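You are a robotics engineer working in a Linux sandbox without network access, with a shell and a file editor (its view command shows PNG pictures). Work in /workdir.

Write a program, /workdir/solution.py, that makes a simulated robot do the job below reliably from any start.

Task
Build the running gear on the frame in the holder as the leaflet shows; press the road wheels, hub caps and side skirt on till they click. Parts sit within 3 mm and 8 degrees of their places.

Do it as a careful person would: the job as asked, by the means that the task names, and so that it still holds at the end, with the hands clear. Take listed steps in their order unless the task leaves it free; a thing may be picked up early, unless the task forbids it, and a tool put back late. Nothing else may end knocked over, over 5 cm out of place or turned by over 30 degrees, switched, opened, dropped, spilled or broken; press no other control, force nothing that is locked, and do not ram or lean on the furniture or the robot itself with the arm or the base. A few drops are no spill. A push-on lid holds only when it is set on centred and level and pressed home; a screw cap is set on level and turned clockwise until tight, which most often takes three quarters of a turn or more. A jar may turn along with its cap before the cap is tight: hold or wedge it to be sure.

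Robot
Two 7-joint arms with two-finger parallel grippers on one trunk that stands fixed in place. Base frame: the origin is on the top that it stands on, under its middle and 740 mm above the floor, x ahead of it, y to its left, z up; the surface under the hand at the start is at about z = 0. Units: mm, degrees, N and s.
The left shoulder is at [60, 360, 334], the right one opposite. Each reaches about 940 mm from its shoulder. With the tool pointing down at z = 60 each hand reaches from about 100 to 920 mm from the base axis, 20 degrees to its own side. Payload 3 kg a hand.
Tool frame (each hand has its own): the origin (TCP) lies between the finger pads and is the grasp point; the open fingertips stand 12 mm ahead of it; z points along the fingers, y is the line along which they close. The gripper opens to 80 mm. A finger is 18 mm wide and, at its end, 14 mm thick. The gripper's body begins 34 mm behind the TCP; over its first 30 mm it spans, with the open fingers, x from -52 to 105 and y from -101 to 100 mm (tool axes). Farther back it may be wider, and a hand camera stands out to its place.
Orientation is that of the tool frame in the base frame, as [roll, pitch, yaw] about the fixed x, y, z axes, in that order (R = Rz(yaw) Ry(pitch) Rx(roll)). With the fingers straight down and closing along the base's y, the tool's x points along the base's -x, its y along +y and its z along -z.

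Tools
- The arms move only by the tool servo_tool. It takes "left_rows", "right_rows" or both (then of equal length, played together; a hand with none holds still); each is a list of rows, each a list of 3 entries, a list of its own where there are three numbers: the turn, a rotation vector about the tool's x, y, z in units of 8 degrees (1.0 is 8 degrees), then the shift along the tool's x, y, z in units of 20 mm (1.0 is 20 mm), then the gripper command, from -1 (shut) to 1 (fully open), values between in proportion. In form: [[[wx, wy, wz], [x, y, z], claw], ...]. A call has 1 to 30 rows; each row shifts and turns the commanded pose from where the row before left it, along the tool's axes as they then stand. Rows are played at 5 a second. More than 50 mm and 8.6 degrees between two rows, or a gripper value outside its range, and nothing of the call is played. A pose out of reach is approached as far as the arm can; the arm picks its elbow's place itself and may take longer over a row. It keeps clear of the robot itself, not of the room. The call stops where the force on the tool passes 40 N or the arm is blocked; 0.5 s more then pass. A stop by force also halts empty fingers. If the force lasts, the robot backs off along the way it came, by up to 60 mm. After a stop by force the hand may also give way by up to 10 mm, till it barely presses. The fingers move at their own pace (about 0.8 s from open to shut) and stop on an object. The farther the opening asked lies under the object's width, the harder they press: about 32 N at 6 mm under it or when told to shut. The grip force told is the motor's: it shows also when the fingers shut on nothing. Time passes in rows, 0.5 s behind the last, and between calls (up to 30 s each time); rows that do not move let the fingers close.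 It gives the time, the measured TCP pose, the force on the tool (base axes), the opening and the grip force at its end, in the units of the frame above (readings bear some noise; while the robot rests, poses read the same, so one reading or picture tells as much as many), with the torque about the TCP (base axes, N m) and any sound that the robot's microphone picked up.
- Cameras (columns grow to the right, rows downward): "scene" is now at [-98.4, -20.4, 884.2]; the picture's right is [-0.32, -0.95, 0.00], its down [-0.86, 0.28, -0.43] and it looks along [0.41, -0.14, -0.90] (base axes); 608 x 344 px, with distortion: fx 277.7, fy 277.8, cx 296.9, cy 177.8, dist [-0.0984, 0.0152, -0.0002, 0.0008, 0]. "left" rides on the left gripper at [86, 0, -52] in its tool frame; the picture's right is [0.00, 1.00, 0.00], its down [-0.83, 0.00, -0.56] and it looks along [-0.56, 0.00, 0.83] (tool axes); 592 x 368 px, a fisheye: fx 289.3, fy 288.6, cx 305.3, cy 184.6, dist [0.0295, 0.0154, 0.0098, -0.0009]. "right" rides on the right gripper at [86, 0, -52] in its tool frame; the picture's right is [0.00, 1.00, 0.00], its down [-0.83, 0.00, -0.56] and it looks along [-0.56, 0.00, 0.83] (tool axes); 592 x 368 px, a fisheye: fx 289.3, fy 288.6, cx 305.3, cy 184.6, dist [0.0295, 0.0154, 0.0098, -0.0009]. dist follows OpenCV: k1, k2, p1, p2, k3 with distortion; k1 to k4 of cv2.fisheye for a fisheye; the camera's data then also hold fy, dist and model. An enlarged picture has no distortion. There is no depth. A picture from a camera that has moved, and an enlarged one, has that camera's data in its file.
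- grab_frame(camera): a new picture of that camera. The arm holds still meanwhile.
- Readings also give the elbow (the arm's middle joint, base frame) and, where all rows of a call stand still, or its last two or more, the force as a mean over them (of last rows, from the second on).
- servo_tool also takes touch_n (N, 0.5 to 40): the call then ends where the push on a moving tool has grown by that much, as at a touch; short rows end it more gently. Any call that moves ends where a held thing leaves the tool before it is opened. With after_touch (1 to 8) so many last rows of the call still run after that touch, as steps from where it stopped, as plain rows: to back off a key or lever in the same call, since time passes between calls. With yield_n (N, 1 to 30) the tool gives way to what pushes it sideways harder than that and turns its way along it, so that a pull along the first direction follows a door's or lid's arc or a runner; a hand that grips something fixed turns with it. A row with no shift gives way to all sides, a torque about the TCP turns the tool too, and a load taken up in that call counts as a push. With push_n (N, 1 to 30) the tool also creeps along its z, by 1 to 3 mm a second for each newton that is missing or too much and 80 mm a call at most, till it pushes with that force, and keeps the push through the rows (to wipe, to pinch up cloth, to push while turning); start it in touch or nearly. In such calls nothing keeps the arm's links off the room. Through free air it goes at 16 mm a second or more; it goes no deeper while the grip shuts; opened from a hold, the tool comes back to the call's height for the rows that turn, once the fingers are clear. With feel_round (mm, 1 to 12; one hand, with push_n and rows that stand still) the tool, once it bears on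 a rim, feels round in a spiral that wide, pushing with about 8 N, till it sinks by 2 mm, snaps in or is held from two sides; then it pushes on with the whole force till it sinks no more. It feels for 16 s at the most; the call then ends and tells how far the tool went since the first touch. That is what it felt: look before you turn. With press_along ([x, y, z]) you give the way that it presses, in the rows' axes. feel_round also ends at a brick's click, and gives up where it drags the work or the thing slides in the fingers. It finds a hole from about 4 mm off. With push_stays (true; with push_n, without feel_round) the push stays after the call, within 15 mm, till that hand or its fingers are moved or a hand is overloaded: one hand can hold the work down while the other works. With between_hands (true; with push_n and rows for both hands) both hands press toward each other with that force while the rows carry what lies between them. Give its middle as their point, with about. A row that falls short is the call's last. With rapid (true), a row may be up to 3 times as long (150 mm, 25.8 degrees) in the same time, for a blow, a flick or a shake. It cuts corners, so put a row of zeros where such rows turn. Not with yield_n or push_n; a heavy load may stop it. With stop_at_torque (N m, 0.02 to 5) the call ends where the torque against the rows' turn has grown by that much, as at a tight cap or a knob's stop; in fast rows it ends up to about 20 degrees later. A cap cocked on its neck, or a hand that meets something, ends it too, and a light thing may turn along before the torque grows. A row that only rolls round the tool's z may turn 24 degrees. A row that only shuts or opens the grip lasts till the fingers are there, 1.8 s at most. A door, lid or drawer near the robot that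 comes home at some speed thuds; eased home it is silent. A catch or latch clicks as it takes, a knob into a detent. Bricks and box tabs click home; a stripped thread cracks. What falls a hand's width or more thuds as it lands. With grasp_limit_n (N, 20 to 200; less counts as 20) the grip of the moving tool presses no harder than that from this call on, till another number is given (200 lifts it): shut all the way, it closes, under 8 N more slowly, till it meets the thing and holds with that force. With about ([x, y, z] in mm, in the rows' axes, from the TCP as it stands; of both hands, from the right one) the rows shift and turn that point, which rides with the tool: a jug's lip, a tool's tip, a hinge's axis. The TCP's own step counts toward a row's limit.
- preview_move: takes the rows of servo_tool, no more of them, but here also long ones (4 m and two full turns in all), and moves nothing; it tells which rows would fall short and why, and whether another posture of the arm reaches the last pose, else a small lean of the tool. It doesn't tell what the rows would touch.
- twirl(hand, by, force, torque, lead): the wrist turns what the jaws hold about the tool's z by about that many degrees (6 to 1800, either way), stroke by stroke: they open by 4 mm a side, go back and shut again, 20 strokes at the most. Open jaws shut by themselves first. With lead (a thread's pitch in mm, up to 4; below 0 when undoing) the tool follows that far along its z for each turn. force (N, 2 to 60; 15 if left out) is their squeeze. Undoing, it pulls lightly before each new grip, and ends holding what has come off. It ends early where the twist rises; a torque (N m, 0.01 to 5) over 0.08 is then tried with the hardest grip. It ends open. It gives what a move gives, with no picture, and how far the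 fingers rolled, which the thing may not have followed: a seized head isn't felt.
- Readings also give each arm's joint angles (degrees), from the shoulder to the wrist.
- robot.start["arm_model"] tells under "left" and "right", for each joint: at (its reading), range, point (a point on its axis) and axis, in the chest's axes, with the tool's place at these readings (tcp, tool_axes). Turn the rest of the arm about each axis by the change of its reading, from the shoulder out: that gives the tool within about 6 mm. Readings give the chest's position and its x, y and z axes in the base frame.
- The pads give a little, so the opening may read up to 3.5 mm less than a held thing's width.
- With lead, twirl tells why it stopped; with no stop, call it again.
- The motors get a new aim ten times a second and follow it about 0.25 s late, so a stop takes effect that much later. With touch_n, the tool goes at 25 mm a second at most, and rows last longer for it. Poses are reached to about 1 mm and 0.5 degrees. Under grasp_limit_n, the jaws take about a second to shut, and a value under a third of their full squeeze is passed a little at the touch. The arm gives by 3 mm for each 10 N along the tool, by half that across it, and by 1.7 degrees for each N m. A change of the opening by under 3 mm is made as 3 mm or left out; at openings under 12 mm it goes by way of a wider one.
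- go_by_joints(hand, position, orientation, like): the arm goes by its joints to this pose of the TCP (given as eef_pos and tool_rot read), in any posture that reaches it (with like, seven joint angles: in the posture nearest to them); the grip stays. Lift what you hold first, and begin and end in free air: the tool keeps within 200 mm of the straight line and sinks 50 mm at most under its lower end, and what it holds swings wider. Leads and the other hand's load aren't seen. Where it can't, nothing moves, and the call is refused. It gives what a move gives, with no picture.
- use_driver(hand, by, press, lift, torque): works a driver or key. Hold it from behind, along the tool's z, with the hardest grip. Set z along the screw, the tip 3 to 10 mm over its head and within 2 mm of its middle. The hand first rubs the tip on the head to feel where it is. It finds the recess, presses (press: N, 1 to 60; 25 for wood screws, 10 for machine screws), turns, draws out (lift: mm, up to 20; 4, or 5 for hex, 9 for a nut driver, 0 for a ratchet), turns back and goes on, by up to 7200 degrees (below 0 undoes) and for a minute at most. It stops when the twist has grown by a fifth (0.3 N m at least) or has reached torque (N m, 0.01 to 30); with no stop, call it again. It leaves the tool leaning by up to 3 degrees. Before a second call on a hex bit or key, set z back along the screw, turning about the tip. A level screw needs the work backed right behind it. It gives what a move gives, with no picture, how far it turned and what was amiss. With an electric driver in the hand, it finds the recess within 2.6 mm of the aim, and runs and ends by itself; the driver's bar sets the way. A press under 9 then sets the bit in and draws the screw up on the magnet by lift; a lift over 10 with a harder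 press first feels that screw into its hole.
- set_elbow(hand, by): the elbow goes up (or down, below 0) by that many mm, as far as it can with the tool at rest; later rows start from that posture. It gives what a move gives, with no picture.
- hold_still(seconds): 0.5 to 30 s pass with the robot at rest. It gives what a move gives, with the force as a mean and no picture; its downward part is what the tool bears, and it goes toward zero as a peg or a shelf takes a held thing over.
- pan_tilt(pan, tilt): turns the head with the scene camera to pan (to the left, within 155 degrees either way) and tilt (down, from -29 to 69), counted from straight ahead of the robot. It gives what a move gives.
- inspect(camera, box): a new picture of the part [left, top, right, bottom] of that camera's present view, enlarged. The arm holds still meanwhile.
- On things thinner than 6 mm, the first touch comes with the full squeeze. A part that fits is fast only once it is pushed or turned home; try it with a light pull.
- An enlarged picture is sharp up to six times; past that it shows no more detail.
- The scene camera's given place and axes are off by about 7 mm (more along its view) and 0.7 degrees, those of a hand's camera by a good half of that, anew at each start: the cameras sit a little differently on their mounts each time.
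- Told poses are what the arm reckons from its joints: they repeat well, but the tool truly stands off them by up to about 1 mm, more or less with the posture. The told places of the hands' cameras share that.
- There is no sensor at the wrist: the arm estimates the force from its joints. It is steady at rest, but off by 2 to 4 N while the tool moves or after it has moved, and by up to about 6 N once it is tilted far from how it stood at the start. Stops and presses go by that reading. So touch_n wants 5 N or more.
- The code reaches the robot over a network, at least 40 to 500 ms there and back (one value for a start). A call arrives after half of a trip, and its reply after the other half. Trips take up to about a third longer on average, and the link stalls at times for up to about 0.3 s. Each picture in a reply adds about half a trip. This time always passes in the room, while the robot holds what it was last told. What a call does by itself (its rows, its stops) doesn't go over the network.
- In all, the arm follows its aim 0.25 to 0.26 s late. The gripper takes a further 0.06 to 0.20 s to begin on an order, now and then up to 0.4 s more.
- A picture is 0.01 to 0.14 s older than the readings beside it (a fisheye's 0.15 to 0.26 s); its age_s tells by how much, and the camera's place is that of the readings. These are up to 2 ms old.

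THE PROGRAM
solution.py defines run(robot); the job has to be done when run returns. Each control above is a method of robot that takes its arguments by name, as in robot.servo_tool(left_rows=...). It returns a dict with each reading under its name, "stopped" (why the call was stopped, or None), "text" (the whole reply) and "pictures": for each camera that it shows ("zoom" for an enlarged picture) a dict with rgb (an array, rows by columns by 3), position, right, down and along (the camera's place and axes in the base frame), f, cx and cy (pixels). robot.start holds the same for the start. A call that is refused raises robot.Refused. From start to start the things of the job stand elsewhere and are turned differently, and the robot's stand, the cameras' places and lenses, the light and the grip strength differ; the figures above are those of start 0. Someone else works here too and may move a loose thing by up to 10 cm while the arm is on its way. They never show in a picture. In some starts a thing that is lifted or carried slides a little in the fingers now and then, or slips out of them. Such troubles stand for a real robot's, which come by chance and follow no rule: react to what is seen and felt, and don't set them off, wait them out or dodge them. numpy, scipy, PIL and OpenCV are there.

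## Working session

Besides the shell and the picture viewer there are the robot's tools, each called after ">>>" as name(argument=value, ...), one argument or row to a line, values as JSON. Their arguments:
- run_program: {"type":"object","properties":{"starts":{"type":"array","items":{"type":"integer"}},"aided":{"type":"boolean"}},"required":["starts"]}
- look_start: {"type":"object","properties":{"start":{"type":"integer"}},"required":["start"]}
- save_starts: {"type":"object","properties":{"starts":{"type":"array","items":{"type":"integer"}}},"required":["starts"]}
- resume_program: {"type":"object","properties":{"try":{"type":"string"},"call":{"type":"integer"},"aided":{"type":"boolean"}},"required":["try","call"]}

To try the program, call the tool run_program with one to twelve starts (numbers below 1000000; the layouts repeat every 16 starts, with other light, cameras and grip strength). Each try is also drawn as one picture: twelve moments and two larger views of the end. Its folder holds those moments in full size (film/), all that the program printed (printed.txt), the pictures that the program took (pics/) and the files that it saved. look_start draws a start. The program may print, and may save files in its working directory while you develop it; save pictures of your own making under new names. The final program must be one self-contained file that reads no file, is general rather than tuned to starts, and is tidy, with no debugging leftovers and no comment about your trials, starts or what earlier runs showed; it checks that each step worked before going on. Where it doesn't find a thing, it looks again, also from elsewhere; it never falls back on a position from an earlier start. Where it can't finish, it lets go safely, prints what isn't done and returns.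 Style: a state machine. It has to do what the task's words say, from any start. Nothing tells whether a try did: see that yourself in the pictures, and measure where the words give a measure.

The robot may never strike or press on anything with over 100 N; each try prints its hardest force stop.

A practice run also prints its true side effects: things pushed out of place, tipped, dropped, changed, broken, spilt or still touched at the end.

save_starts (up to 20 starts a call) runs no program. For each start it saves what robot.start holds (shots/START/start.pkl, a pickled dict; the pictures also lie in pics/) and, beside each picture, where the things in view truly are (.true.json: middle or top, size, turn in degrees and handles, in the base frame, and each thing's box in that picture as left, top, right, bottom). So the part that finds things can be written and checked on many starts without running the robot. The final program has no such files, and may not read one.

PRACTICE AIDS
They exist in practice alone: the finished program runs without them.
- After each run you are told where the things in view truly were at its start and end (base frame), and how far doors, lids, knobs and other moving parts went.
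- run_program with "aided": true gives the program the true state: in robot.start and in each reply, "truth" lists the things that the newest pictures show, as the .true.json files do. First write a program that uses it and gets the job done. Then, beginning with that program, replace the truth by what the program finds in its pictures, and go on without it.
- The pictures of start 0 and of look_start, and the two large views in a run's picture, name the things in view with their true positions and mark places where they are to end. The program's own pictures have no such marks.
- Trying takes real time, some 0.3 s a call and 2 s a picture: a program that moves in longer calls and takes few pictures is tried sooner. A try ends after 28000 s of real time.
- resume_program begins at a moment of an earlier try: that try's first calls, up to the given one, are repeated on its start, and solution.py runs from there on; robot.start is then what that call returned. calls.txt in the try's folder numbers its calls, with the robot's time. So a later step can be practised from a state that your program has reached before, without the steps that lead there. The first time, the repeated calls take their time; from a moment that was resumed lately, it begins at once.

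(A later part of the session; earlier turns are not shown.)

>>> run_program(
  starts=[32,34,35,36,38,39,40,42,44,45,46,47],
  aided=true,
)

```text
start 32: the program crashed; ended at 7 s after 4 calls; force stops 0; side effects: none; picture: runs/010_start32/film.png
truly, at the start (base frame, mm): smooth idler middle [336.0, 248.0, 14.0], turned -92.0 degrees; toothed sprocket middle [428.0, -461.0, 14.0], turned -76.0 degrees; moulded track middle [244.0, -63.0, 11.0], turned 88.0 degrees; big road wheel middle [213.0, 180.0, 14.0], turned -92.0 degrees; big road wheel middle [293.0, 177.0, 14.0], turned -92.0 degrees; big road wheel middle [373.0, 175.0, 14.0], turned -92.0 degrees; big road wheel middle [294.0, -419.0, 14.0], turned -76.0 degrees; big road wheel middle [372.0, -400.0, 14.0], turned -76.0 degrees; big road wheel middle [450.0, -381.0, 14.0], turned -76.0 degrees; hub cap middle [256.0, 251.0, 11.0], turned -92.0 degrees; side skirt middle [487.0, -78.0, 6.0], turned -83.0 degrees; leaflet middle [643.0, -85.0, 133.0], turned -89.0 degrees; track side frame middle [380.0, -110.0, 25.0], turned -90.0 degrees; blue kitting tray middle [294.0, 213.0, 7.0], turned -92.0 degrees; blue kitting tray middle [381.0, -435.0, 7.0], turned -76.0 degrees
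truly, at the end (base frame, mm): smooth idler middle [336.0, 248.0, 14.0], turned -92.0 degrees; toothed sprocket middle [428.0, -461.0, 14.0], turned -76.0 degrees; moulded track middle [244.0, -63.0, 11.0], turned 88.0 degrees; big road wheel middle [213.0, 180.0, 14.0], turned -92.0 degrees; big road wheel middle [293.0, 177.0, 14.0], turned -92.0 degrees; big road wheel middle [373.0, 175.0, 14.0], turned -92.0 degrees; big road wheel middle [294.0, -419.0, 14.0], turned -76.0 degrees; big road wheel middle [372.0, -400.0, 14.0], turned -76.0 degrees; big road wheel middle [450.0, -381.0, 14.0], turned -76.0 degrees; hub cap middle [256.0, 251.0, 11.0], turned -92.0 degrees; hub cap middle [350.0, -480.0, 11.0], turned -76.0 degrees; side skirt middle [487.0, -78.0, 6.0], turned -83.0 degrees; blue kitting tray middle [381.0, -435.0, 7.0], turned -76.0 degrees
dict_keys(['stopped', 'text', 'time', 'left_eef_pos', 'left_tool_rot', 'left_force', 'left_moment', 'left_finger_gap', 'left_grasp_force', 'left_joint angles', 'left_elbow', 'right_eef_pos', 'right_tool_rot', 'right_force', 'right_moment', 'right_finger_gap', 'right_grasp_force', 'right_joint angles', 'right_elbow', 'chest position', 'chest axes', 'head pan, tilt', 'truth', 'pictures'])
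Traceback (most recent call last):
  File "solution.py", line 602, in run
    fr=[t for t in T if 'frame' in t['name']][0]['centre']
       ~~~~~~~~~~~~~~~~~~~~~~~~~~~~~~~~~~~~~~^^^
IndexError: list index out of range

start 34: the program crashed; ended at 5 s after 4 calls; force stops 0; side effects: none; picture: runs/010_start34/film.png
truly, at the start (base frame, mm): smooth idler middle [398.0, 272.0, 14.0], turned -112.0 degrees; toothed sprocket middle [515.0, -436.0, 14.0], turned -87.0 degrees; moulded track middle [132.0, -104.0, 9.0], turned -97.0 degrees; big road wheel middle [259.0, 250.0, 14.0], turned -112.0 degrees; big road wheel middle [334.0, 220.0, 14.0], turned -112.0 degrees; big road wheel middle [408.0, 191.0, 14.0], turned -112.0 degrees; big road wheel middle [391.0, -370.0, 14.0], turned -87.0 degrees; big road wheel middle [471.0, -366.0, 14.0], turned -87.0 degrees; big road wheel middle [551.0, -362.0, 14.0], turned -87.0 degrees; hub cap middle [323.0, 302.0, 11.0], turned -112.0 degrees; hub cap middle [435.0, -440.0, 11.0], turned -87.0 degrees; side skirt middle [465.0, -63.0, 6.0], turned -82.0 degrees; leaflet middle [648.0, -59.0, 133.0], turned -92.0 degrees; blue kitting tray middle [347.0, 254.0, 7.0], turned -112.0 degrees; track side frame middle [380.0, -60.0, 25.0], turned -90.0 degrees
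truly, at the end (base frame, mm): smooth idler middle [398.0, 272.0, 14.0], turned -112.0 degrees; toothed sprocket middle [515.0, -436.0, 14.0], turned -87.0 degrees; moulded track middle [132.0, -104.0, 9.0], turned -97.0 degrees; big road wheel middle [259.0, 250.0, 14.0], turned -112.0 degrees; big road wheel middle [334.0, 220.0, 14.0], turned -112.0 degrees; big road wheel middle [408.0, 191.0, 14.0], turned -112.0 degrees; big road wheel middle [391.0, -370.0, 14.0], turned -87.0 degrees; big road wheel middle [471.0, -366.0, 14.0], turned -87.0 degrees; big road wheel middle [551.0, -362.0, 14.0], turned -87.0 degrees; hub cap middle [323.0, 302.0, 11.0], turned -112.0 degrees; hub cap middle [435.0, -440.0, 11.0], turned -87.0 degrees; side skirt middle [465.0, -63.0, 6.0], turned -82.0 degrees
dict_keys(['stopped', 'text', 'time', 'left_eef_pos', 'left_tool_rot', 'left_force', 'left_moment', 'left_finger_gap', 'left_grasp_force', 'left_joint angles', 'left_elbow', 'right_eef_pos', 'right_tool_rot', 'right_force', 'right_moment', 'right_finger_gap', 'right_grasp_force', 'right_joint angles', 'right_elbow', 'chest position', 'chest axes', 'head pan, tilt', 'truth', 'pictures'])
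Traceback (most recent call last):
  File "solution.py", line 602, in run
    fr=[t for t in T if 'frame' in t['name']][0]['centre']
       ~~~~~~~~~~~~~~~~~~~~~~~~~~~~~~~~~~~~~~^^^
IndexError: list index out of range

start 35: the program crashed; ended at 6 s after 4 calls; force stops 0; side effects: none; picture: runs/010_start35/film.png
truly, at the start (base frame, mm): smooth idler middle [466.0, 369.0, 14.0], turned -82.0 degrees; toothed sprocket middle [420.0, -396.0, 14.0], turned -86.0 degrees; moulded track middle [130.0, -7.0, 9.0], turned -81.0 degrees; big road wheel middle [357.0, 282.0, 14.0], turned -82.0 degrees; big road wheel middle [436.0, 293.0, 14.0], turned -82.0 degrees; big road wheel middle [515.0, 303.0, 14.0], turned -82.0 degrees; big road wheel middle [296.0, -332.0, 14.0], turned -86.0 degrees; big road wheel middle [375.0, -327.0, 14.0], turned -86.0 degrees; big road wheel middle [455.0, -322.0, 14.0], turned -86.0 degrees; hub cap middle [387.0, 359.0, 11.0], turned -82.0 degrees; hub cap middle [340.0, -401.0, 11.0], turned -86.0 degrees; side skirt middle [284.0, 13.0, 6.0], turned -84.0 degrees; leaflet middle [644.0, -17.0, 133.0], turned -89.0 degrees; blue kitting tray middle [431.0, 328.0, 7.0], turned -82.0 degrees; track side frame middle [380.0, -10.0, 25.0], turned -90.0 degrees
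truly, at the end (base frame, mm): smooth idler middle [466.0, 369.0, 14.0], turned -82.0 degrees; toothed sprocket middle [420.0, -396.0, 14.0], turned -86.0 degrees; moulded track middle [130.0, -7.0, 9.0], turned -81.0 degrees; big road wheel middle [357.0, 282.0, 14.0], turned -82.0 degrees; big road wheel middle [436.0, 293.0, 14.0], turned -82.0 degrees; big road wheel middle [515.0, 303.0, 14.0], turned -82.0 degrees; big road wheel middle [296.0, -332.0, 14.0], turned -86.0 degrees; big road wheel middle [375.0, -327.0, 14.0], turned -86.0 degrees; big road wheel middle [455.0, -322.0, 14.0], turned -86.0 degrees; hub cap middle [387.0, 359.0, 11.0], turned -82.0 degrees; hub cap middle [340.0, -401.0, 11.0], turned -86.0 degrees; side skirt middle [284.0, 13.0, 6.0], turned -84.0 degrees; blue kitting tray middle [378.0, -363.0, 7.0], turned -86.0 degrees; blue kitting tray middle [431.0, 328.0, 7.0], turned -82.0 degrees
dict_keys(['stopped', 'text', 'time', 'left_eef_pos', 'left_tool_rot', 'left_force', 'left_moment', 'left_finger_gap', 'left_grasp_force', 'left_joint angles', 'left_elbow', 'right_eef_pos', 'right_tool_rot', 'right_force', 'right_moment', 'right_finger_gap', 'right_grasp_force', 'right_joint angles', 'right_elbow', 'chest position', 'chest axes', 'head pan, tilt', 'truth', 'pictures'])
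Traceback (most recent call last):
  File "solution.py", line 602, in run
    fr=[t for t in T if 'frame' in t['name']][0]['centre']
       ~~~~~~~~~~~~~~~~~~~~~~~~~~~~~~~~~~~~~~^^^
IndexError: list index out of range

start 36: the program crashed; ended at 0 s after 1 calls; force stops 0; side effects: none; picture: runs/010_start36/film.png
truly, at the start (base frame, mm): smooth idler middle [317.0, 344.0, 14.0], turned -70.0 degrees; toothed sprocket middle [482.0, -399.0, 14.0], turned -96.0 degrees; moulded track middle [199.0, -12.0, 10.0], turned 113.0 degrees; big road wheel middle [230.0, 235.0, 14.0], turned -70.0 degrees; big road wheel middle [305.0, 263.0, 14.0], turned -70.0 degrees; big road wheel middle [380.0, 291.0, 14.0], turned -70.0 degrees; big road wheel middle [370.0, -316.0, 14.0], turned -96.0 degrees; big road wheel middle [450.0, -324.0, 14.0], turned -96.0 degrees; big road wheel middle [529.0, -332.0, 14.0], turned -96.0 degrees; hub cap middle [403.0, -391.0, 11.0], turned -96.0 degrees; side skirt middle [497.0, 62.0, 6.0], turned -95.0 degrees; leaflet middle [648.0, -10.0, 133.0], turned -90.0 degrees; blue kitting tray middle [292.0, 297.0, 7.0], turned -70.0 degrees; track side frame middle [380.0, -10.0, 25.0], turned -90.0 degrees
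truly, at the end (base frame, mm): smooth idler middle [317.0, 344.0, 14.0], turned -70.0 degrees; toothed sprocket middle [482.0, -399.0, 14.0], turned -96.0 degrees; moulded track middle [199.0, -12.0, 10.0], turned 113.0 degrees; big road wheel middle [230.0, 235.0, 14.0], turned -70.0 degrees; big road wheel middle [305.0, 263.0, 14.0], turned -70.0 degrees; big road wheel middle [380.0, 291.0, 14.0], turned -70.0 degrees; big road wheel middle [370.0, -316.0, 14.0], turned -96.0 degrees; big road wheel middle [450.0, -324.0, 14.0], turned -96.0 degrees; big road wheel middle [529.0, -332.0, 14.0], turned -96.0 degrees; hub cap middle [403.0, -391.0, 11.0], turned -96.0 degrees; side skirt middle [497.0, 62.0, 6.0], turned -95.0 degrees; leaflet middle [648.0, -10.0, 133.0], turned -90.0 degrees; blue kitting tray middle [292.0, 297.0, 7.0], turned -70.0 degrees; track side frame middle [380.0, -10.0, 25.0], turned -90.0 degrees
Traceback (most recent call last):
  File "solution.py", line 599, in run
    for a in arms: park(a)
                   ~~~~^^^
  File "solution.py", line 598, in park
    def park(a): a.go(pose(400,380*a.side,450,-90*a.side if a.frame is not None else 0))
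                 ~~~~^^^^^^^^^^^^^^^^^^^^^^^^^^^^^^^^^^^^^^^^^^^^^^^^^^^^^^^^^^^^^^^^^^^
  File "solution.py", line 542, in go
    reply = self.play(self.rows([*stops] + [stops[-1]] * rest, pace, swing), **options)
  File "solution.py", line 533, in play
    reply = self.robot.servo_tool(**{self.name + '_rows': rows[first:first + 30]}, **options)
Refused: 1.0025 is not a number from -1 to 1

start 38: the program crashed; ended at 7 s after 4 calls; force stops 0; side effects: none; picture: runs/010_start38/film.png
truly, at the start (base frame, mm): smooth idler middle [454.0, 385.0, 14.0], turned -74.0 degrees; toothed sprocket middle [372.0, -367.0, 14.0], turned -91.0 degrees; moulded track middle [202.0, 4.0, 10.0], turned 90.0 degrees; big road wheel middle [358.0, 283.0, 14.0], turned -74.0 degrees; big road wheel middle [435.0, 305.0, 14.0], turned -74.0 degrees; big road wheel middle [512.0, 326.0, 14.0], turned -74.0 degrees; big road wheel middle [253.0, -293.0, 14.0], turned -91.0 degrees; big road wheel middle [333.0, -294.0, 14.0], turned -91.0 degrees; big road wheel middle [413.0, -296.0, 14.0], turned -91.0 degrees; hub cap middle [377.0, 363.0, 11.0], turned -74.0 degrees; hub cap middle [292.0, -366.0, 11.0], turned -91.0 degrees; side skirt middle [510.0, -26.0, 6.0], turned -92.0 degrees; leaflet middle [648.0, -10.0, 133.0], turned -90.0 degrees; blue kitting tray middle [426.0, 339.0, 7.0], turned -74.0 degrees; track side frame middle [380.0, -10.0, 25.0], turned -90.0 degrees
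truly, at the end (base frame, mm): smooth idler middle [454.0, 385.0, 14.0], turned -74.0 degrees; toothed sprocket middle [372.0, -367.0, 14.0], turned -91.0 degrees; moulded track middle [202.0, 4.0, 10.0], turned 90.0 degrees; big road wheel middle [358.0, 283.0, 14.0], turned -74.0 degrees; big road wheel middle [435.0, 305.0, 14.0], turned -74.0 degrees; big road wheel middle [512.0, 326.0, 14.0], turned -74.0 degrees; big road wheel middle [253.0, -293.0, 14.0], turned -91.0 degrees; big road wheel middle [333.0, -294.0, 14.0], turned -91.0 degrees; big road wheel middle [413.0, -296.0, 14.0], turned -91.0 degrees; hub cap middle [377.0, 363.0, 11.0], turned -74.0 degrees; hub cap middle [292.0, -366.0, 11.0], turned -91.0 degrees; side skirt middle [510.0, -26.0, 6.0], turned -92.0 degrees; blue kitting tray middle [426.0, 339.0, 7.0], turned -74.0 degrees
dict_keys(['stopped', 'text', 'time', 'left_eef_pos', 'left_tool_rot', 'left_force', 'left_moment', 'left_finger_gap', 'left_grasp_force', 'left_joint angles', 'left_elbow', 'right_eef_pos', 'right_tool_rot', 'right_force', 'right_moment', 'right_finger_gap', 'right_grasp_force', 'right_joint angles', 'right_elbow', 'chest position', 'chest axes', 'head pan, tilt', 'truth', 'pictures'])
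Traceback (most recent call last):
  File "solution.py", line 602, in run
    fr=[t for t in T if 'frame' in t['name']][0]['centre']
       ~~~~~~~~~~~~~~~~~~~~~~~~~~~~~~~~~~~~~~^^^
IndexError: list index out of range

start 39: the program crashed; ended at 7 s after 4 calls; force stops 0; side effects: none; picture: runs/010_start39/film.png
truly, at the start (base frame, mm): smooth idler middle [537.0, 396.0, 14.0], turned -99.0 degrees; toothed sprocket middle [336.0, -332.0, 14.0], turned -98.0 degrees; moulded track middle [238.0, -9.0, 11.0], turned 104.0 degrees; big road wheel middle [408.0, 344.0, 14.0], turned -99.0 degrees; big road wheel middle [487.0, 331.0, 14.0], turned -99.0 degrees; big road wheel middle [566.0, 319.0, 14.0], turned -99.0 degrees; big road wheel middle [226.0, -245.0, 14.0], turned -98.0 degrees; big road wheel middle [305.0, -255.0, 14.0], turned -98.0 degrees; big road wheel middle [385.0, -266.0, 14.0], turned -98.0 degrees; hub cap middle [458.0, 409.0, 11.0], turned -99.0 degrees; hub cap middle [256.0, -321.0, 11.0], turned -98.0 degrees; side skirt middle [484.0, 39.0, 6.0], turned -83.0 degrees; leaflet middle [639.0, -16.0, 133.0], turned -90.0 degrees; track side frame middle [380.0, 40.0, 25.0], turned -90.0 degrees; blue kitting tray middle [492.0, 367.0, 7.0], turned -99.0 degrees
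truly, at the end (base frame, mm): smooth idler middle [537.0, 396.0, 14.0], turned -99.0 degrees; toothed sprocket middle [336.0, -332.0, 14.0], turned -98.0 degrees; moulded track middle [238.0, -9.0, 11.0], turned 104.0 degrees; big road wheel middle [408.0, 344.0, 14.0], turned -99.0 degrees; big road wheel middle [487.0, 331.0, 14.0], turned -99.0 degrees; big road wheel middle [566.0, 319.0, 14.0], turned -99.0 degrees; big road wheel middle [226.0, -245.0, 14.0], turned -98.0 degrees; big road wheel middle [305.0, -255.0, 14.0], turned -98.0 degrees; big road wheel middle [385.0, -266.0, 14.0], turned -98.0 degrees; hub cap middle [458.0, 409.0, 11.0], turned -99.0 degrees; hub cap middle [256.0, -321.0, 11.0], turned -98.0 degrees; side skirt middle [484.0, 39.0, 6.0], turned -83.0 degrees
dict_keys(['stopped', 'text', 'time', 'left_eef_pos', 'left_tool_rot', 'left_force', 'left_moment', 'left_finger_gap', 'left_grasp_force', 'left_joint angles', 'left_elbow', 'right_eef_pos', 'right_tool_rot', 'right_force', 'right_moment', 'right_finger_gap', 'right_grasp_force', 'right_joint angles', 'right_elbow', 'chest position', 'chest axes', 'head pan, tilt', 'truth', 'pictures'])
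Traceback (most recent call last):
  File "solution.py", line 602, in run
    fr=[t for t in T if 'frame' in t['name']][0]['centre']
       ~~~~~~~~~~~~~~~~~~~~~~~~~~~~~~~~~~~~~~^^^
IndexError: list index out of range

start 40: the program crashed; ended at 0 s after 1 calls; force stops 0; side effects: none; picture: runs/010_start40/film.png
truly, at the start (base frame, mm): smooth idler middle [339.0, 373.0, 14.0], turned -83.0 degrees; toothed sprocket middle [324.0, -377.0, 14.0], turned -101.0 degrees; moulded track middle [233.0, 3.0, 11.0], turned -92.0 degrees; big road wheel middle [229.0, 287.0, 14.0], turned -83.0 degrees; big road wheel middle [309.0, 297.0, 14.0], turned -83.0 degrees; big road wheel middle [388.0, 307.0, 14.0], turned -83.0 degrees; big road wheel middle [221.0, -283.0, 14.0], turned -101.0 degrees; big road wheel middle [299.0, -298.0, 14.0], turned -101.0 degrees; big road wheel middle [378.0, -314.0, 14.0], turned -101.0 degrees; hub cap middle [260.0, 364.0, 11.0], turned -83.0 degrees; side skirt middle [478.0, 73.0, 6.0], turned -94.0 degrees; leaflet middle [642.0, -15.0, 133.0], turned -92.0 degrees; track side frame middle [380.0, -10.0, 25.0], turned -90.0 degrees; blue kitting tray middle [304.0, 333.0, 7.0], turned -83.0 degrees; red tape gun middle [158.0, 704.0, 29.0], turned 10.0 degrees
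truly, at the end (base frame, mm): smooth idler middle [339.0, 373.0, 14.0], turned -83.0 degrees; toothed sprocket middle [324.0, -377.0, 14.0], turned -101.0 degrees; moulded track middle [233.0, 3.0, 11.0], turned -92.0 degrees; big road wheel middle [229.0, 287.0, 14.0], turned -83.0 degrees; big road wheel middle [309.0, 297.0, 14.0], turned -83.0 degrees; big road wheel middle [388.0, 307.0, 14.0], turned -83.0 degrees; big road wheel middle [221.0, -283.0, 14.0], turned -101.0 degrees; big road wheel middle [299.0, -298.0, 14.0], turned -101.0 degrees; big road wheel middle [378.0, -314.0, 14.0], turned -101.0 degrees; hub cap middle [260.0, 364.0, 11.0], turned -83.0 degrees; side skirt middle [478.0, 73.0, 6.0], turned -94.0 degrees; leaflet middle [642.0, -15.0, 133.0], turned -92.0 degrees; track side frame middle [380.0, -10.0, 25.0], turned -90.0 degrees; blue kitting tray middle [304.0, 333.0, 7.0], turned -83.0 degrees; red tape gun middle [158.0, 704.0, 29.0], turned 10.0 degrees
Traceback (most recent call last):
  File "solution.py", line 599, in run
    for a in arms: park(a)
                   ~~~~^^^
  File "solution.py", line 598, in park
    def park(a): a.go(pose(400,380*a.side,450,-90*a.side if a.frame is not None else 0))
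                 ~~~~^^^^^^^^^^^^^^^^^^^^^^^^^^^^^^^^^^^^^^^^^^^^^^^^^^^^^^^^^^^^^^^^^^^
  File "solution.py", line 542, in go
    reply = self.play(self.rows([*stops] + [stops[-1]] * rest, pace, swing), **options)
  File "solution.py", line 533, in play
    reply = self.robot.servo_tool(**{self.name + '_rows': rows[first:first + 30]}, **options)
Refused: 1.0025 is not a number from -1 to 1

start 42: the program crashed; ended at 7 s after 4 calls; force stops 0; side effects: none; picture: runs/010_start42/film.png
truly, at the start (base frame, mm): smooth idler middle [437.0, 356.0, 14.0], turned -100.0 degrees; toothed sprocket middle [315.0, -369.0, 14.0], turned -93.0 degrees; moulded track middle [120.0, 72.0, 9.0], turned 85.0 degrees; big road wheel middle [306.0, 307.0, 14.0], turned -100.0 degrees; big road wheel middle [385.0, 292.0, 14.0], turned -100.0 degrees; big road wheel middle [463.0, 277.0, 14.0], turned -100.0 degrees; big road wheel middle [199.0, -290.0, 14.0], turned -93.0 degrees; big road wheel middle [279.0, -295.0, 14.0], turned -93.0 degrees; big road wheel middle [359.0, -300.0, 14.0], turned -93.0 degrees; hub cap middle [359.0, 370.0, 11.0], turned -100.0 degrees; side skirt middle [427.0, -96.0, 6.0], turned 104.0 degrees; leaflet middle [597.0, -30.0, 133.0], turned -92.0 degrees; blue kitting tray middle [391.0, 327.0, 7.0], turned -100.0 degrees; track side frame middle [330.0, -10.0, 25.0], turned -90.0 degrees
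truly, at the end (base frame, mm): smooth idler middle [437.0, 356.0, 14.0], turned -100.0 degrees; toothed sprocket middle [315.0, -369.0, 14.0], turned -93.0 degrees; moulded track middle [120.0, 72.0, 9.0], turned 85.0 degrees; big road wheel middle [306.0, 307.0, 14.0], turned -100.0 degrees; big road wheel middle [385.0, 292.0, 14.0], turned -100.0 degrees; big road wheel middle [463.0, 277.0, 14.0], turned -100.0 degrees; big road wheel middle [199.0, -290.0, 14.0], turned -93.0 degrees; big road wheel middle [279.0, -295.0, 14.0], turned -93.0 degrees; big road wheel middle [359.0, -300.0, 14.0], turned -93.0 degrees; hub cap middle [359.0, 370.0, 11.0], turned -100.0 degrees; hub cap middle [235.0, -364.0, 11.0], turned -93.0 degrees; side skirt middle [427.0, -96.0, 6.0], turned 104.0 degrees; blue kitting tray middle [391.0, 327.0, 7.0], turned -100.0 degrees
dict_keys(['stopped', 'text', 'time', 'left_eef_pos', 'left_tool_rot', 'left_force', 'left_moment', 'left_finger_gap', 'left_grasp_force', 'left_joint angles', 'left_elbow', 'right_eef_pos', 'right_tool_rot', 'right_force', 'right_moment', 'right_finger_gap', 'right_grasp_force', 'right_joint angles', 'right_elbow', 'chest position', 'chest axes', 'head pan, tilt', 'truth', 'pictures'])
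Traceback (most recent call last):
  File "solution.py", line 602, in run
    fr=[t for t in T if 'frame' in t['name']][0]['centre']
       ~~~~~~~~~~~~~~~~~~~~~~~~~~~~~~~~~~~~~~^^^
IndexError: list index out of range

start 44: the program crashed; ended at 6 s after 4 calls; force stops 0; side effects: none; picture: runs/010_start44/film.png
truly, at the start (base frame, mm): smooth idler middle [401.0, 451.0, 14.0], turned -94.0 degrees; toothed sprocket middle [395.0, -309.0, 14.0], turned -105.0 degrees; moulded track middle [266.0, 112.0, 11.0], turned -90.0 degrees; big road wheel middle [276.0, 388.0, 14.0], turned -94.0 degrees; big road wheel middle [356.0, 382.0, 14.0], turned -94.0 degrees; big road wheel middle [435.0, 377.0, 14.0], turned -94.0 degrees; big road wheel middle [297.0, -209.0, 14.0], turned -105.0 degrees; big road wheel middle [375.0, -229.0, 14.0], turned -105.0 degrees; big road wheel middle [452.0, -249.0, 14.0], turned -105.0 degrees; hub cap middle [321.0, 457.0, 11.0], turned -94.0 degrees; hub cap middle [318.0, -288.0, 11.0], turned -105.0 degrees; side skirt middle [502.0, 18.0, 6.0], turned -85.0 degrees; leaflet middle [649.0, 82.0, 133.0], turned -89.0 degrees; blue kitting tray middle [358.0, 418.0, 7.0], turned -94.0 degrees; track side frame middle [380.0, 90.0, 25.0], turned -90.0 degrees
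truly, at the end (base frame, mm): smooth idler middle [401.0, 451.0, 14.0], turned -94.0 degrees; toothed sprocket middle [395.0, -309.0, 14.0], turned -105.0 degrees; moulded track middle [266.0, 112.0, 11.0], turned -90.0 degrees; big road wheel middle [276.0, 388.0, 14.0], turned -94.0 degrees; big road wheel middle [356.0, 382.0, 14.0], turned -94.0 degrees; big road wheel middle [435.0, 377.0, 14.0], turned -94.0 degrees; big road wheel middle [297.0, -209.0, 14.0], turned -105.0 degrees; big road wheel middle [375.0, -229.0, 14.0], turned -105.0 degrees; big road wheel middle [452.0, -249.0, 14.0], turned -105.0 degrees; hub cap middle [321.0, 457.0, 11.0], turned -94.0 degrees; hub cap middle [318.0, -288.0, 11.0], turned -105.0 degrees; side skirt middle [502.0, 18.0, 6.0], turned -85.0 degrees
dict_keys(['stopped', 'text', 'time', 'left_eef_pos', 'left_tool_rot', 'left_force', 'left_moment', 'left_finger_gap', 'left_grasp_force', 'left_joint angles', 'left_elbow', 'right_eef_pos', 'right_tool_rot', 'right_force', 'right_moment', 'right_finger_gap', 'right_grasp_force', 'right_joint angles', 'right_elbow', 'chest position', 'chest axes', 'head pan, tilt', 'truth', 'pictures'])
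Traceback (most recent call last):
  File "solution.py", line 602, in run
    fr=[t for t in T if 'frame' in t['name']][0]['centre']
       ~~~~~~~~~~~~~~~~~~~~~~~~~~~~~~~~~~~~~~^^^
IndexError: list index out of range

start 45: the program crashed; ended at 7 s after 4 calls; force stops 0; side effects: none; picture: runs/010_start45/film.png
truly, at the start (base frame, mm): smooth idler middle [538.0, 411.0, 14.0], turned -97.0 degrees; toothed sprocket middle [335.0, -321.0, 14.0], turned -91.0 degrees; moulded track middle [202.0, -10.0, 10.0], turned 112.0 degrees; big road wheel middle [411.0, 353.0, 14.0], turned -97.0 degrees; big road wheel middle [490.0, 344.0, 14.0], turned -97.0 degrees; big road wheel middle [570.0, 335.0, 14.0], turned -97.0 degrees; big road wheel middle [216.0, -247.0, 14.0], turned -91.0 degrees; big road wheel middle [296.0, -248.0, 14.0], turned -91.0 degrees; big road wheel middle [376.0, -249.0, 14.0], turned -91.0 degrees; hub cap middle [459.0, 420.0, 11.0], turned -97.0 degrees; hub cap middle [255.0, -319.0, 11.0], turned -91.0 degrees; side skirt middle [487.0, 88.0, 6.0], turned 96.0 degrees; blue kitting tray middle [494.0, 380.0, 7.0], turned -97.0 degrees; leaflet middle [648.0, 40.0, 133.0], turned -90.0 degrees; track side frame middle [380.0, 40.0, 25.0], turned -90.0 degrees; red tape gun middle [158.0, 754.0, 29.0], turned 10.0 degrees
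truly, at the end (base frame, mm): smooth idler middle [538.0, 411.0, 14.0], turned -97.0 degrees; toothed sprocket middle [335.0, -321.0, 14.0], turned -91.0 degrees; moulded track middle [202.0, -10.0, 10.0], turned 112.0 degrees; big road wheel middle [411.0, 353.0, 14.0], turned -97.0 degrees; big road wheel middle [490.0, 344.0, 14.0], turned -97.0 degrees; big road wheel middle [570.0, 335.0, 14.0], turned -97.0 degrees; big road wheel middle [216.0, -247.0, 14.0], turned -91.0 degrees; big road wheel middle [296.0, -248.0, 14.0], turned -91.0 degrees; big road wheel middle [376.0, -249.0, 14.0], turned -91.0 degrees; hub cap middle [459.0, 420.0, 11.0], turned -97.0 degrees; hub cap middle [255.0, -319.0, 11.0], turned -91.0 degrees; side skirt middle [487.0, 88.0, 6.0], turned 96.0 degrees
dict_keys(['stopped', 'text', 'time', 'left_eef_pos', 'left_tool_rot', 'left_force', 'left_moment', 'left_finger_gap', 'left_grasp_force', 'left_joint angles', 'left_elbow', 'right_eef_pos', 'right_tool_rot', 'right_force', 'right_moment', 'right_finger_gap', 'right_grasp_force', 'right_joint angles', 'right_elbow', 'chest position', 'chest axes', 'head pan, tilt', 'truth', 'pictures'])
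Traceback (most recent call last):
  File "solution.py", line 602, in run
    fr=[t for t in T if 'frame' in t['name']][0]['centre']
       ~~~~~~~~~~~~~~~~~~~~~~~~~~~~~~~~~~~~~~^^^
IndexError: list index out of range

start 46: the program crashed; ended at 0 s after 1 calls; force stops 0; side effects: none; picture: runs/010_start46/film.png
truly, at the start (base frame, mm): smooth idler middle [372.0, 355.0, 14.0], turned -97.0 degrees; toothed sprocket middle [325.0, -342.0, 14.0], turned -83.0 degrees; moulded track middle [202.0, 44.0, 10.0], turned -63.0 degrees; big road wheel middle [245.0, 298.0, 14.0], turned -97.0 degrees; big road wheel middle [324.0, 288.0, 14.0], turned -97.0 degrees; big road wheel middle [404.0, 279.0, 14.0], turned -97.0 degrees; big road wheel middle [198.0, -285.0, 14.0], turned -83.0 degrees; big road wheel middle [277.0, -275.0, 14.0], turned -83.0 degrees; big road wheel middle [356.0, -266.0, 14.0], turned -83.0 degrees; hub cap middle [293.0, 365.0, 11.0], turned -97.0 degrees; side skirt middle [481.0, 11.0, 6.0], turned -98.0 degrees; leaflet middle [647.0, 53.0, 133.0], turned -91.0 degrees; track side frame middle [380.0, -10.0, 25.0], turned -90.0 degrees; blue kitting tray middle [328.0, 324.0, 7.0], turned -97.0 degrees
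truly, at the end (base frame, mm): smooth idler middle [372.0, 355.0, 14.0], turned -97.0 degrees; toothed sprocket middle [325.0, -342.0, 14.0], turned -83.0 degrees; moulded track middle [202.0, 44.0, 10.0], turned -63.0 degrees; big road wheel middle [245.0, 298.0, 14.0], turned -97.0 degrees; big road wheel middle [324.0, 288.0, 14.0], turned -97.0 degrees; big road wheel middle [404.0, 279.0, 14.0], turned -97.0 degrees; big road wheel middle [198.0, -285.0, 14.0], turned -83.0 degrees; big road wheel middle [277.0, -275.0, 14.0], turned -83.0 degrees; big road wheel middle [356.0, -266.0, 14.0], turned -83.0 degrees; hub cap middle [293.0, 365.0, 11.0], turned -97.0 degrees; side skirt middle [481.0, 11.0, 6.0], turned -98.0 degrees; leaflet middle [647.0, 53.0, 133.0], turned -91.0 degrees; track side frame middle [380.0, -10.0, 25.0], turned -90.0 degrees; blue kitting tray middle [328.0, 324.0, 7.0], turned -97.0 degrees
Traceback (most recent call last):
  File "solution.py", line 599, in run
    for a in arms: park(a)
                   ~~~~^^^
  File "solution.py", line 598, in park
    def park(a): a.go(pose(400,380*a.side,450,-90*a.side if a.frame is not None else 0))
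                 ~~~~^^^^^^^^^^^^^^^^^^^^^^^^^^^^^^^^^^^^^^^^^^^^^^^^^^^^^^^^^^^^^^^^^^^
  File "solution.py", line 542, in go
    reply = self.play(self.rows([*stops] + [stops[-1]] * rest, pace, swing), **options)
  File "solution.py", line 533, in play
    reply = self.robot.servo_tool(**{self.name + '_rows': rows[first:first + 30]}, **options)
Refused: 1.005 is not a number from -1 to 1

start 47: the program crashed; ended at 8 s after 4 calls; force stops 0; side effects: none; picture: runs/010_start47/film.png
truly, at the start (base frame, mm): smooth idler middle [388.0, 439.0, 14.0], turned -88.0 degrees; toothed sprocket middle [313.0, -337.0, 14.0], turned -92.0 degrees; moulded track middle [211.0, 15.0, 10.0], turned -63.0 degrees; big road wheel middle [271.0, 362.0, 14.0], turned -88.0 degrees; big road wheel middle [351.0, 365.0, 14.0], turned -88.0 degrees; big road wheel middle [431.0, 369.0, 14.0], turned -88.0 degrees; big road wheel middle [195.0, -261.0, 14.0], turned -92.0 degrees; big road wheel middle [275.0, -264.0, 14.0], turned -92.0 degrees; big road wheel middle [355.0, -266.0, 14.0], turned -92.0 degrees; hub cap middle [308.0, 436.0, 11.0], turned -88.0 degrees; side skirt middle [503.0, 12.0, 6.0], turned -93.0 degrees; leaflet middle [645.0, 37.0, 133.0], turned -91.0 degrees; track side frame middle [380.0, 40.0, 25.0], turned -90.0 degrees; blue kitting tray middle [349.0, 401.0, 7.0], turned -88.0 degrees
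truly, at the end (base frame, mm): smooth idler middle [388.0, 439.0, 14.0], turned -88.0 degrees; toothed sprocket middle [313.0, -337.0, 14.0], turned -92.0 degrees; moulded track middle [211.0, 15.0, 10.0], turned -63.0 degrees; big road wheel middle [271.0, 362.0, 14.0], turned -88.0 degrees; big road wheel middle [351.0, 365.0, 14.0], turned -88.0 degrees; big road wheel middle [431.0, 369.0, 14.0], turned -88.0 degrees; big road wheel middle [195.0, -261.0, 14.0], turned -92.0 degrees; big road wheel middle [275.0, -264.0, 14.0], turned -92.0 degrees; big road wheel middle [355.0, -266.0, 14.0], turned -92.0 degrees; hub cap middle [308.0, 436.0, 11.0], turned -88.0 degrees; hub cap middle [233.0, -334.0, 11.0], turned -92.0 degrees; side skirt middle [503.0, 12.0, 6.0], turned -93.0 degrees; blue kitting tray middle [349.0, 401.0, 7.0], turned -88.0 degrees
dict_keys(['stopped', 'text', 'time', 'left_eef_pos', 'left_tool_rot', 'left_force', 'left_moment', 'left_finger_gap', 'left_grasp_force', 'left_joint angles', 'left_elbow', 'right_eef_pos', 'right_tool_rot', 'right_force', 'right_moment', 'right_finger_gap', 'right_grasp_force', 'right_joint angles', 'right_elbow', 'chest position', 'chest axes', 'head pan, tilt', 'truth', 'pictures'])
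Traceback (most recent call last):
  File "solution.py", line 602, in run
    fr=[t for t in T if 'frame' in t['name']][0]['centre']
       ~~~~~~~~~~~~~~~~~~~~~~~~~~~~~~~~~~~~~~^^^
IndexError: list index out of range
```

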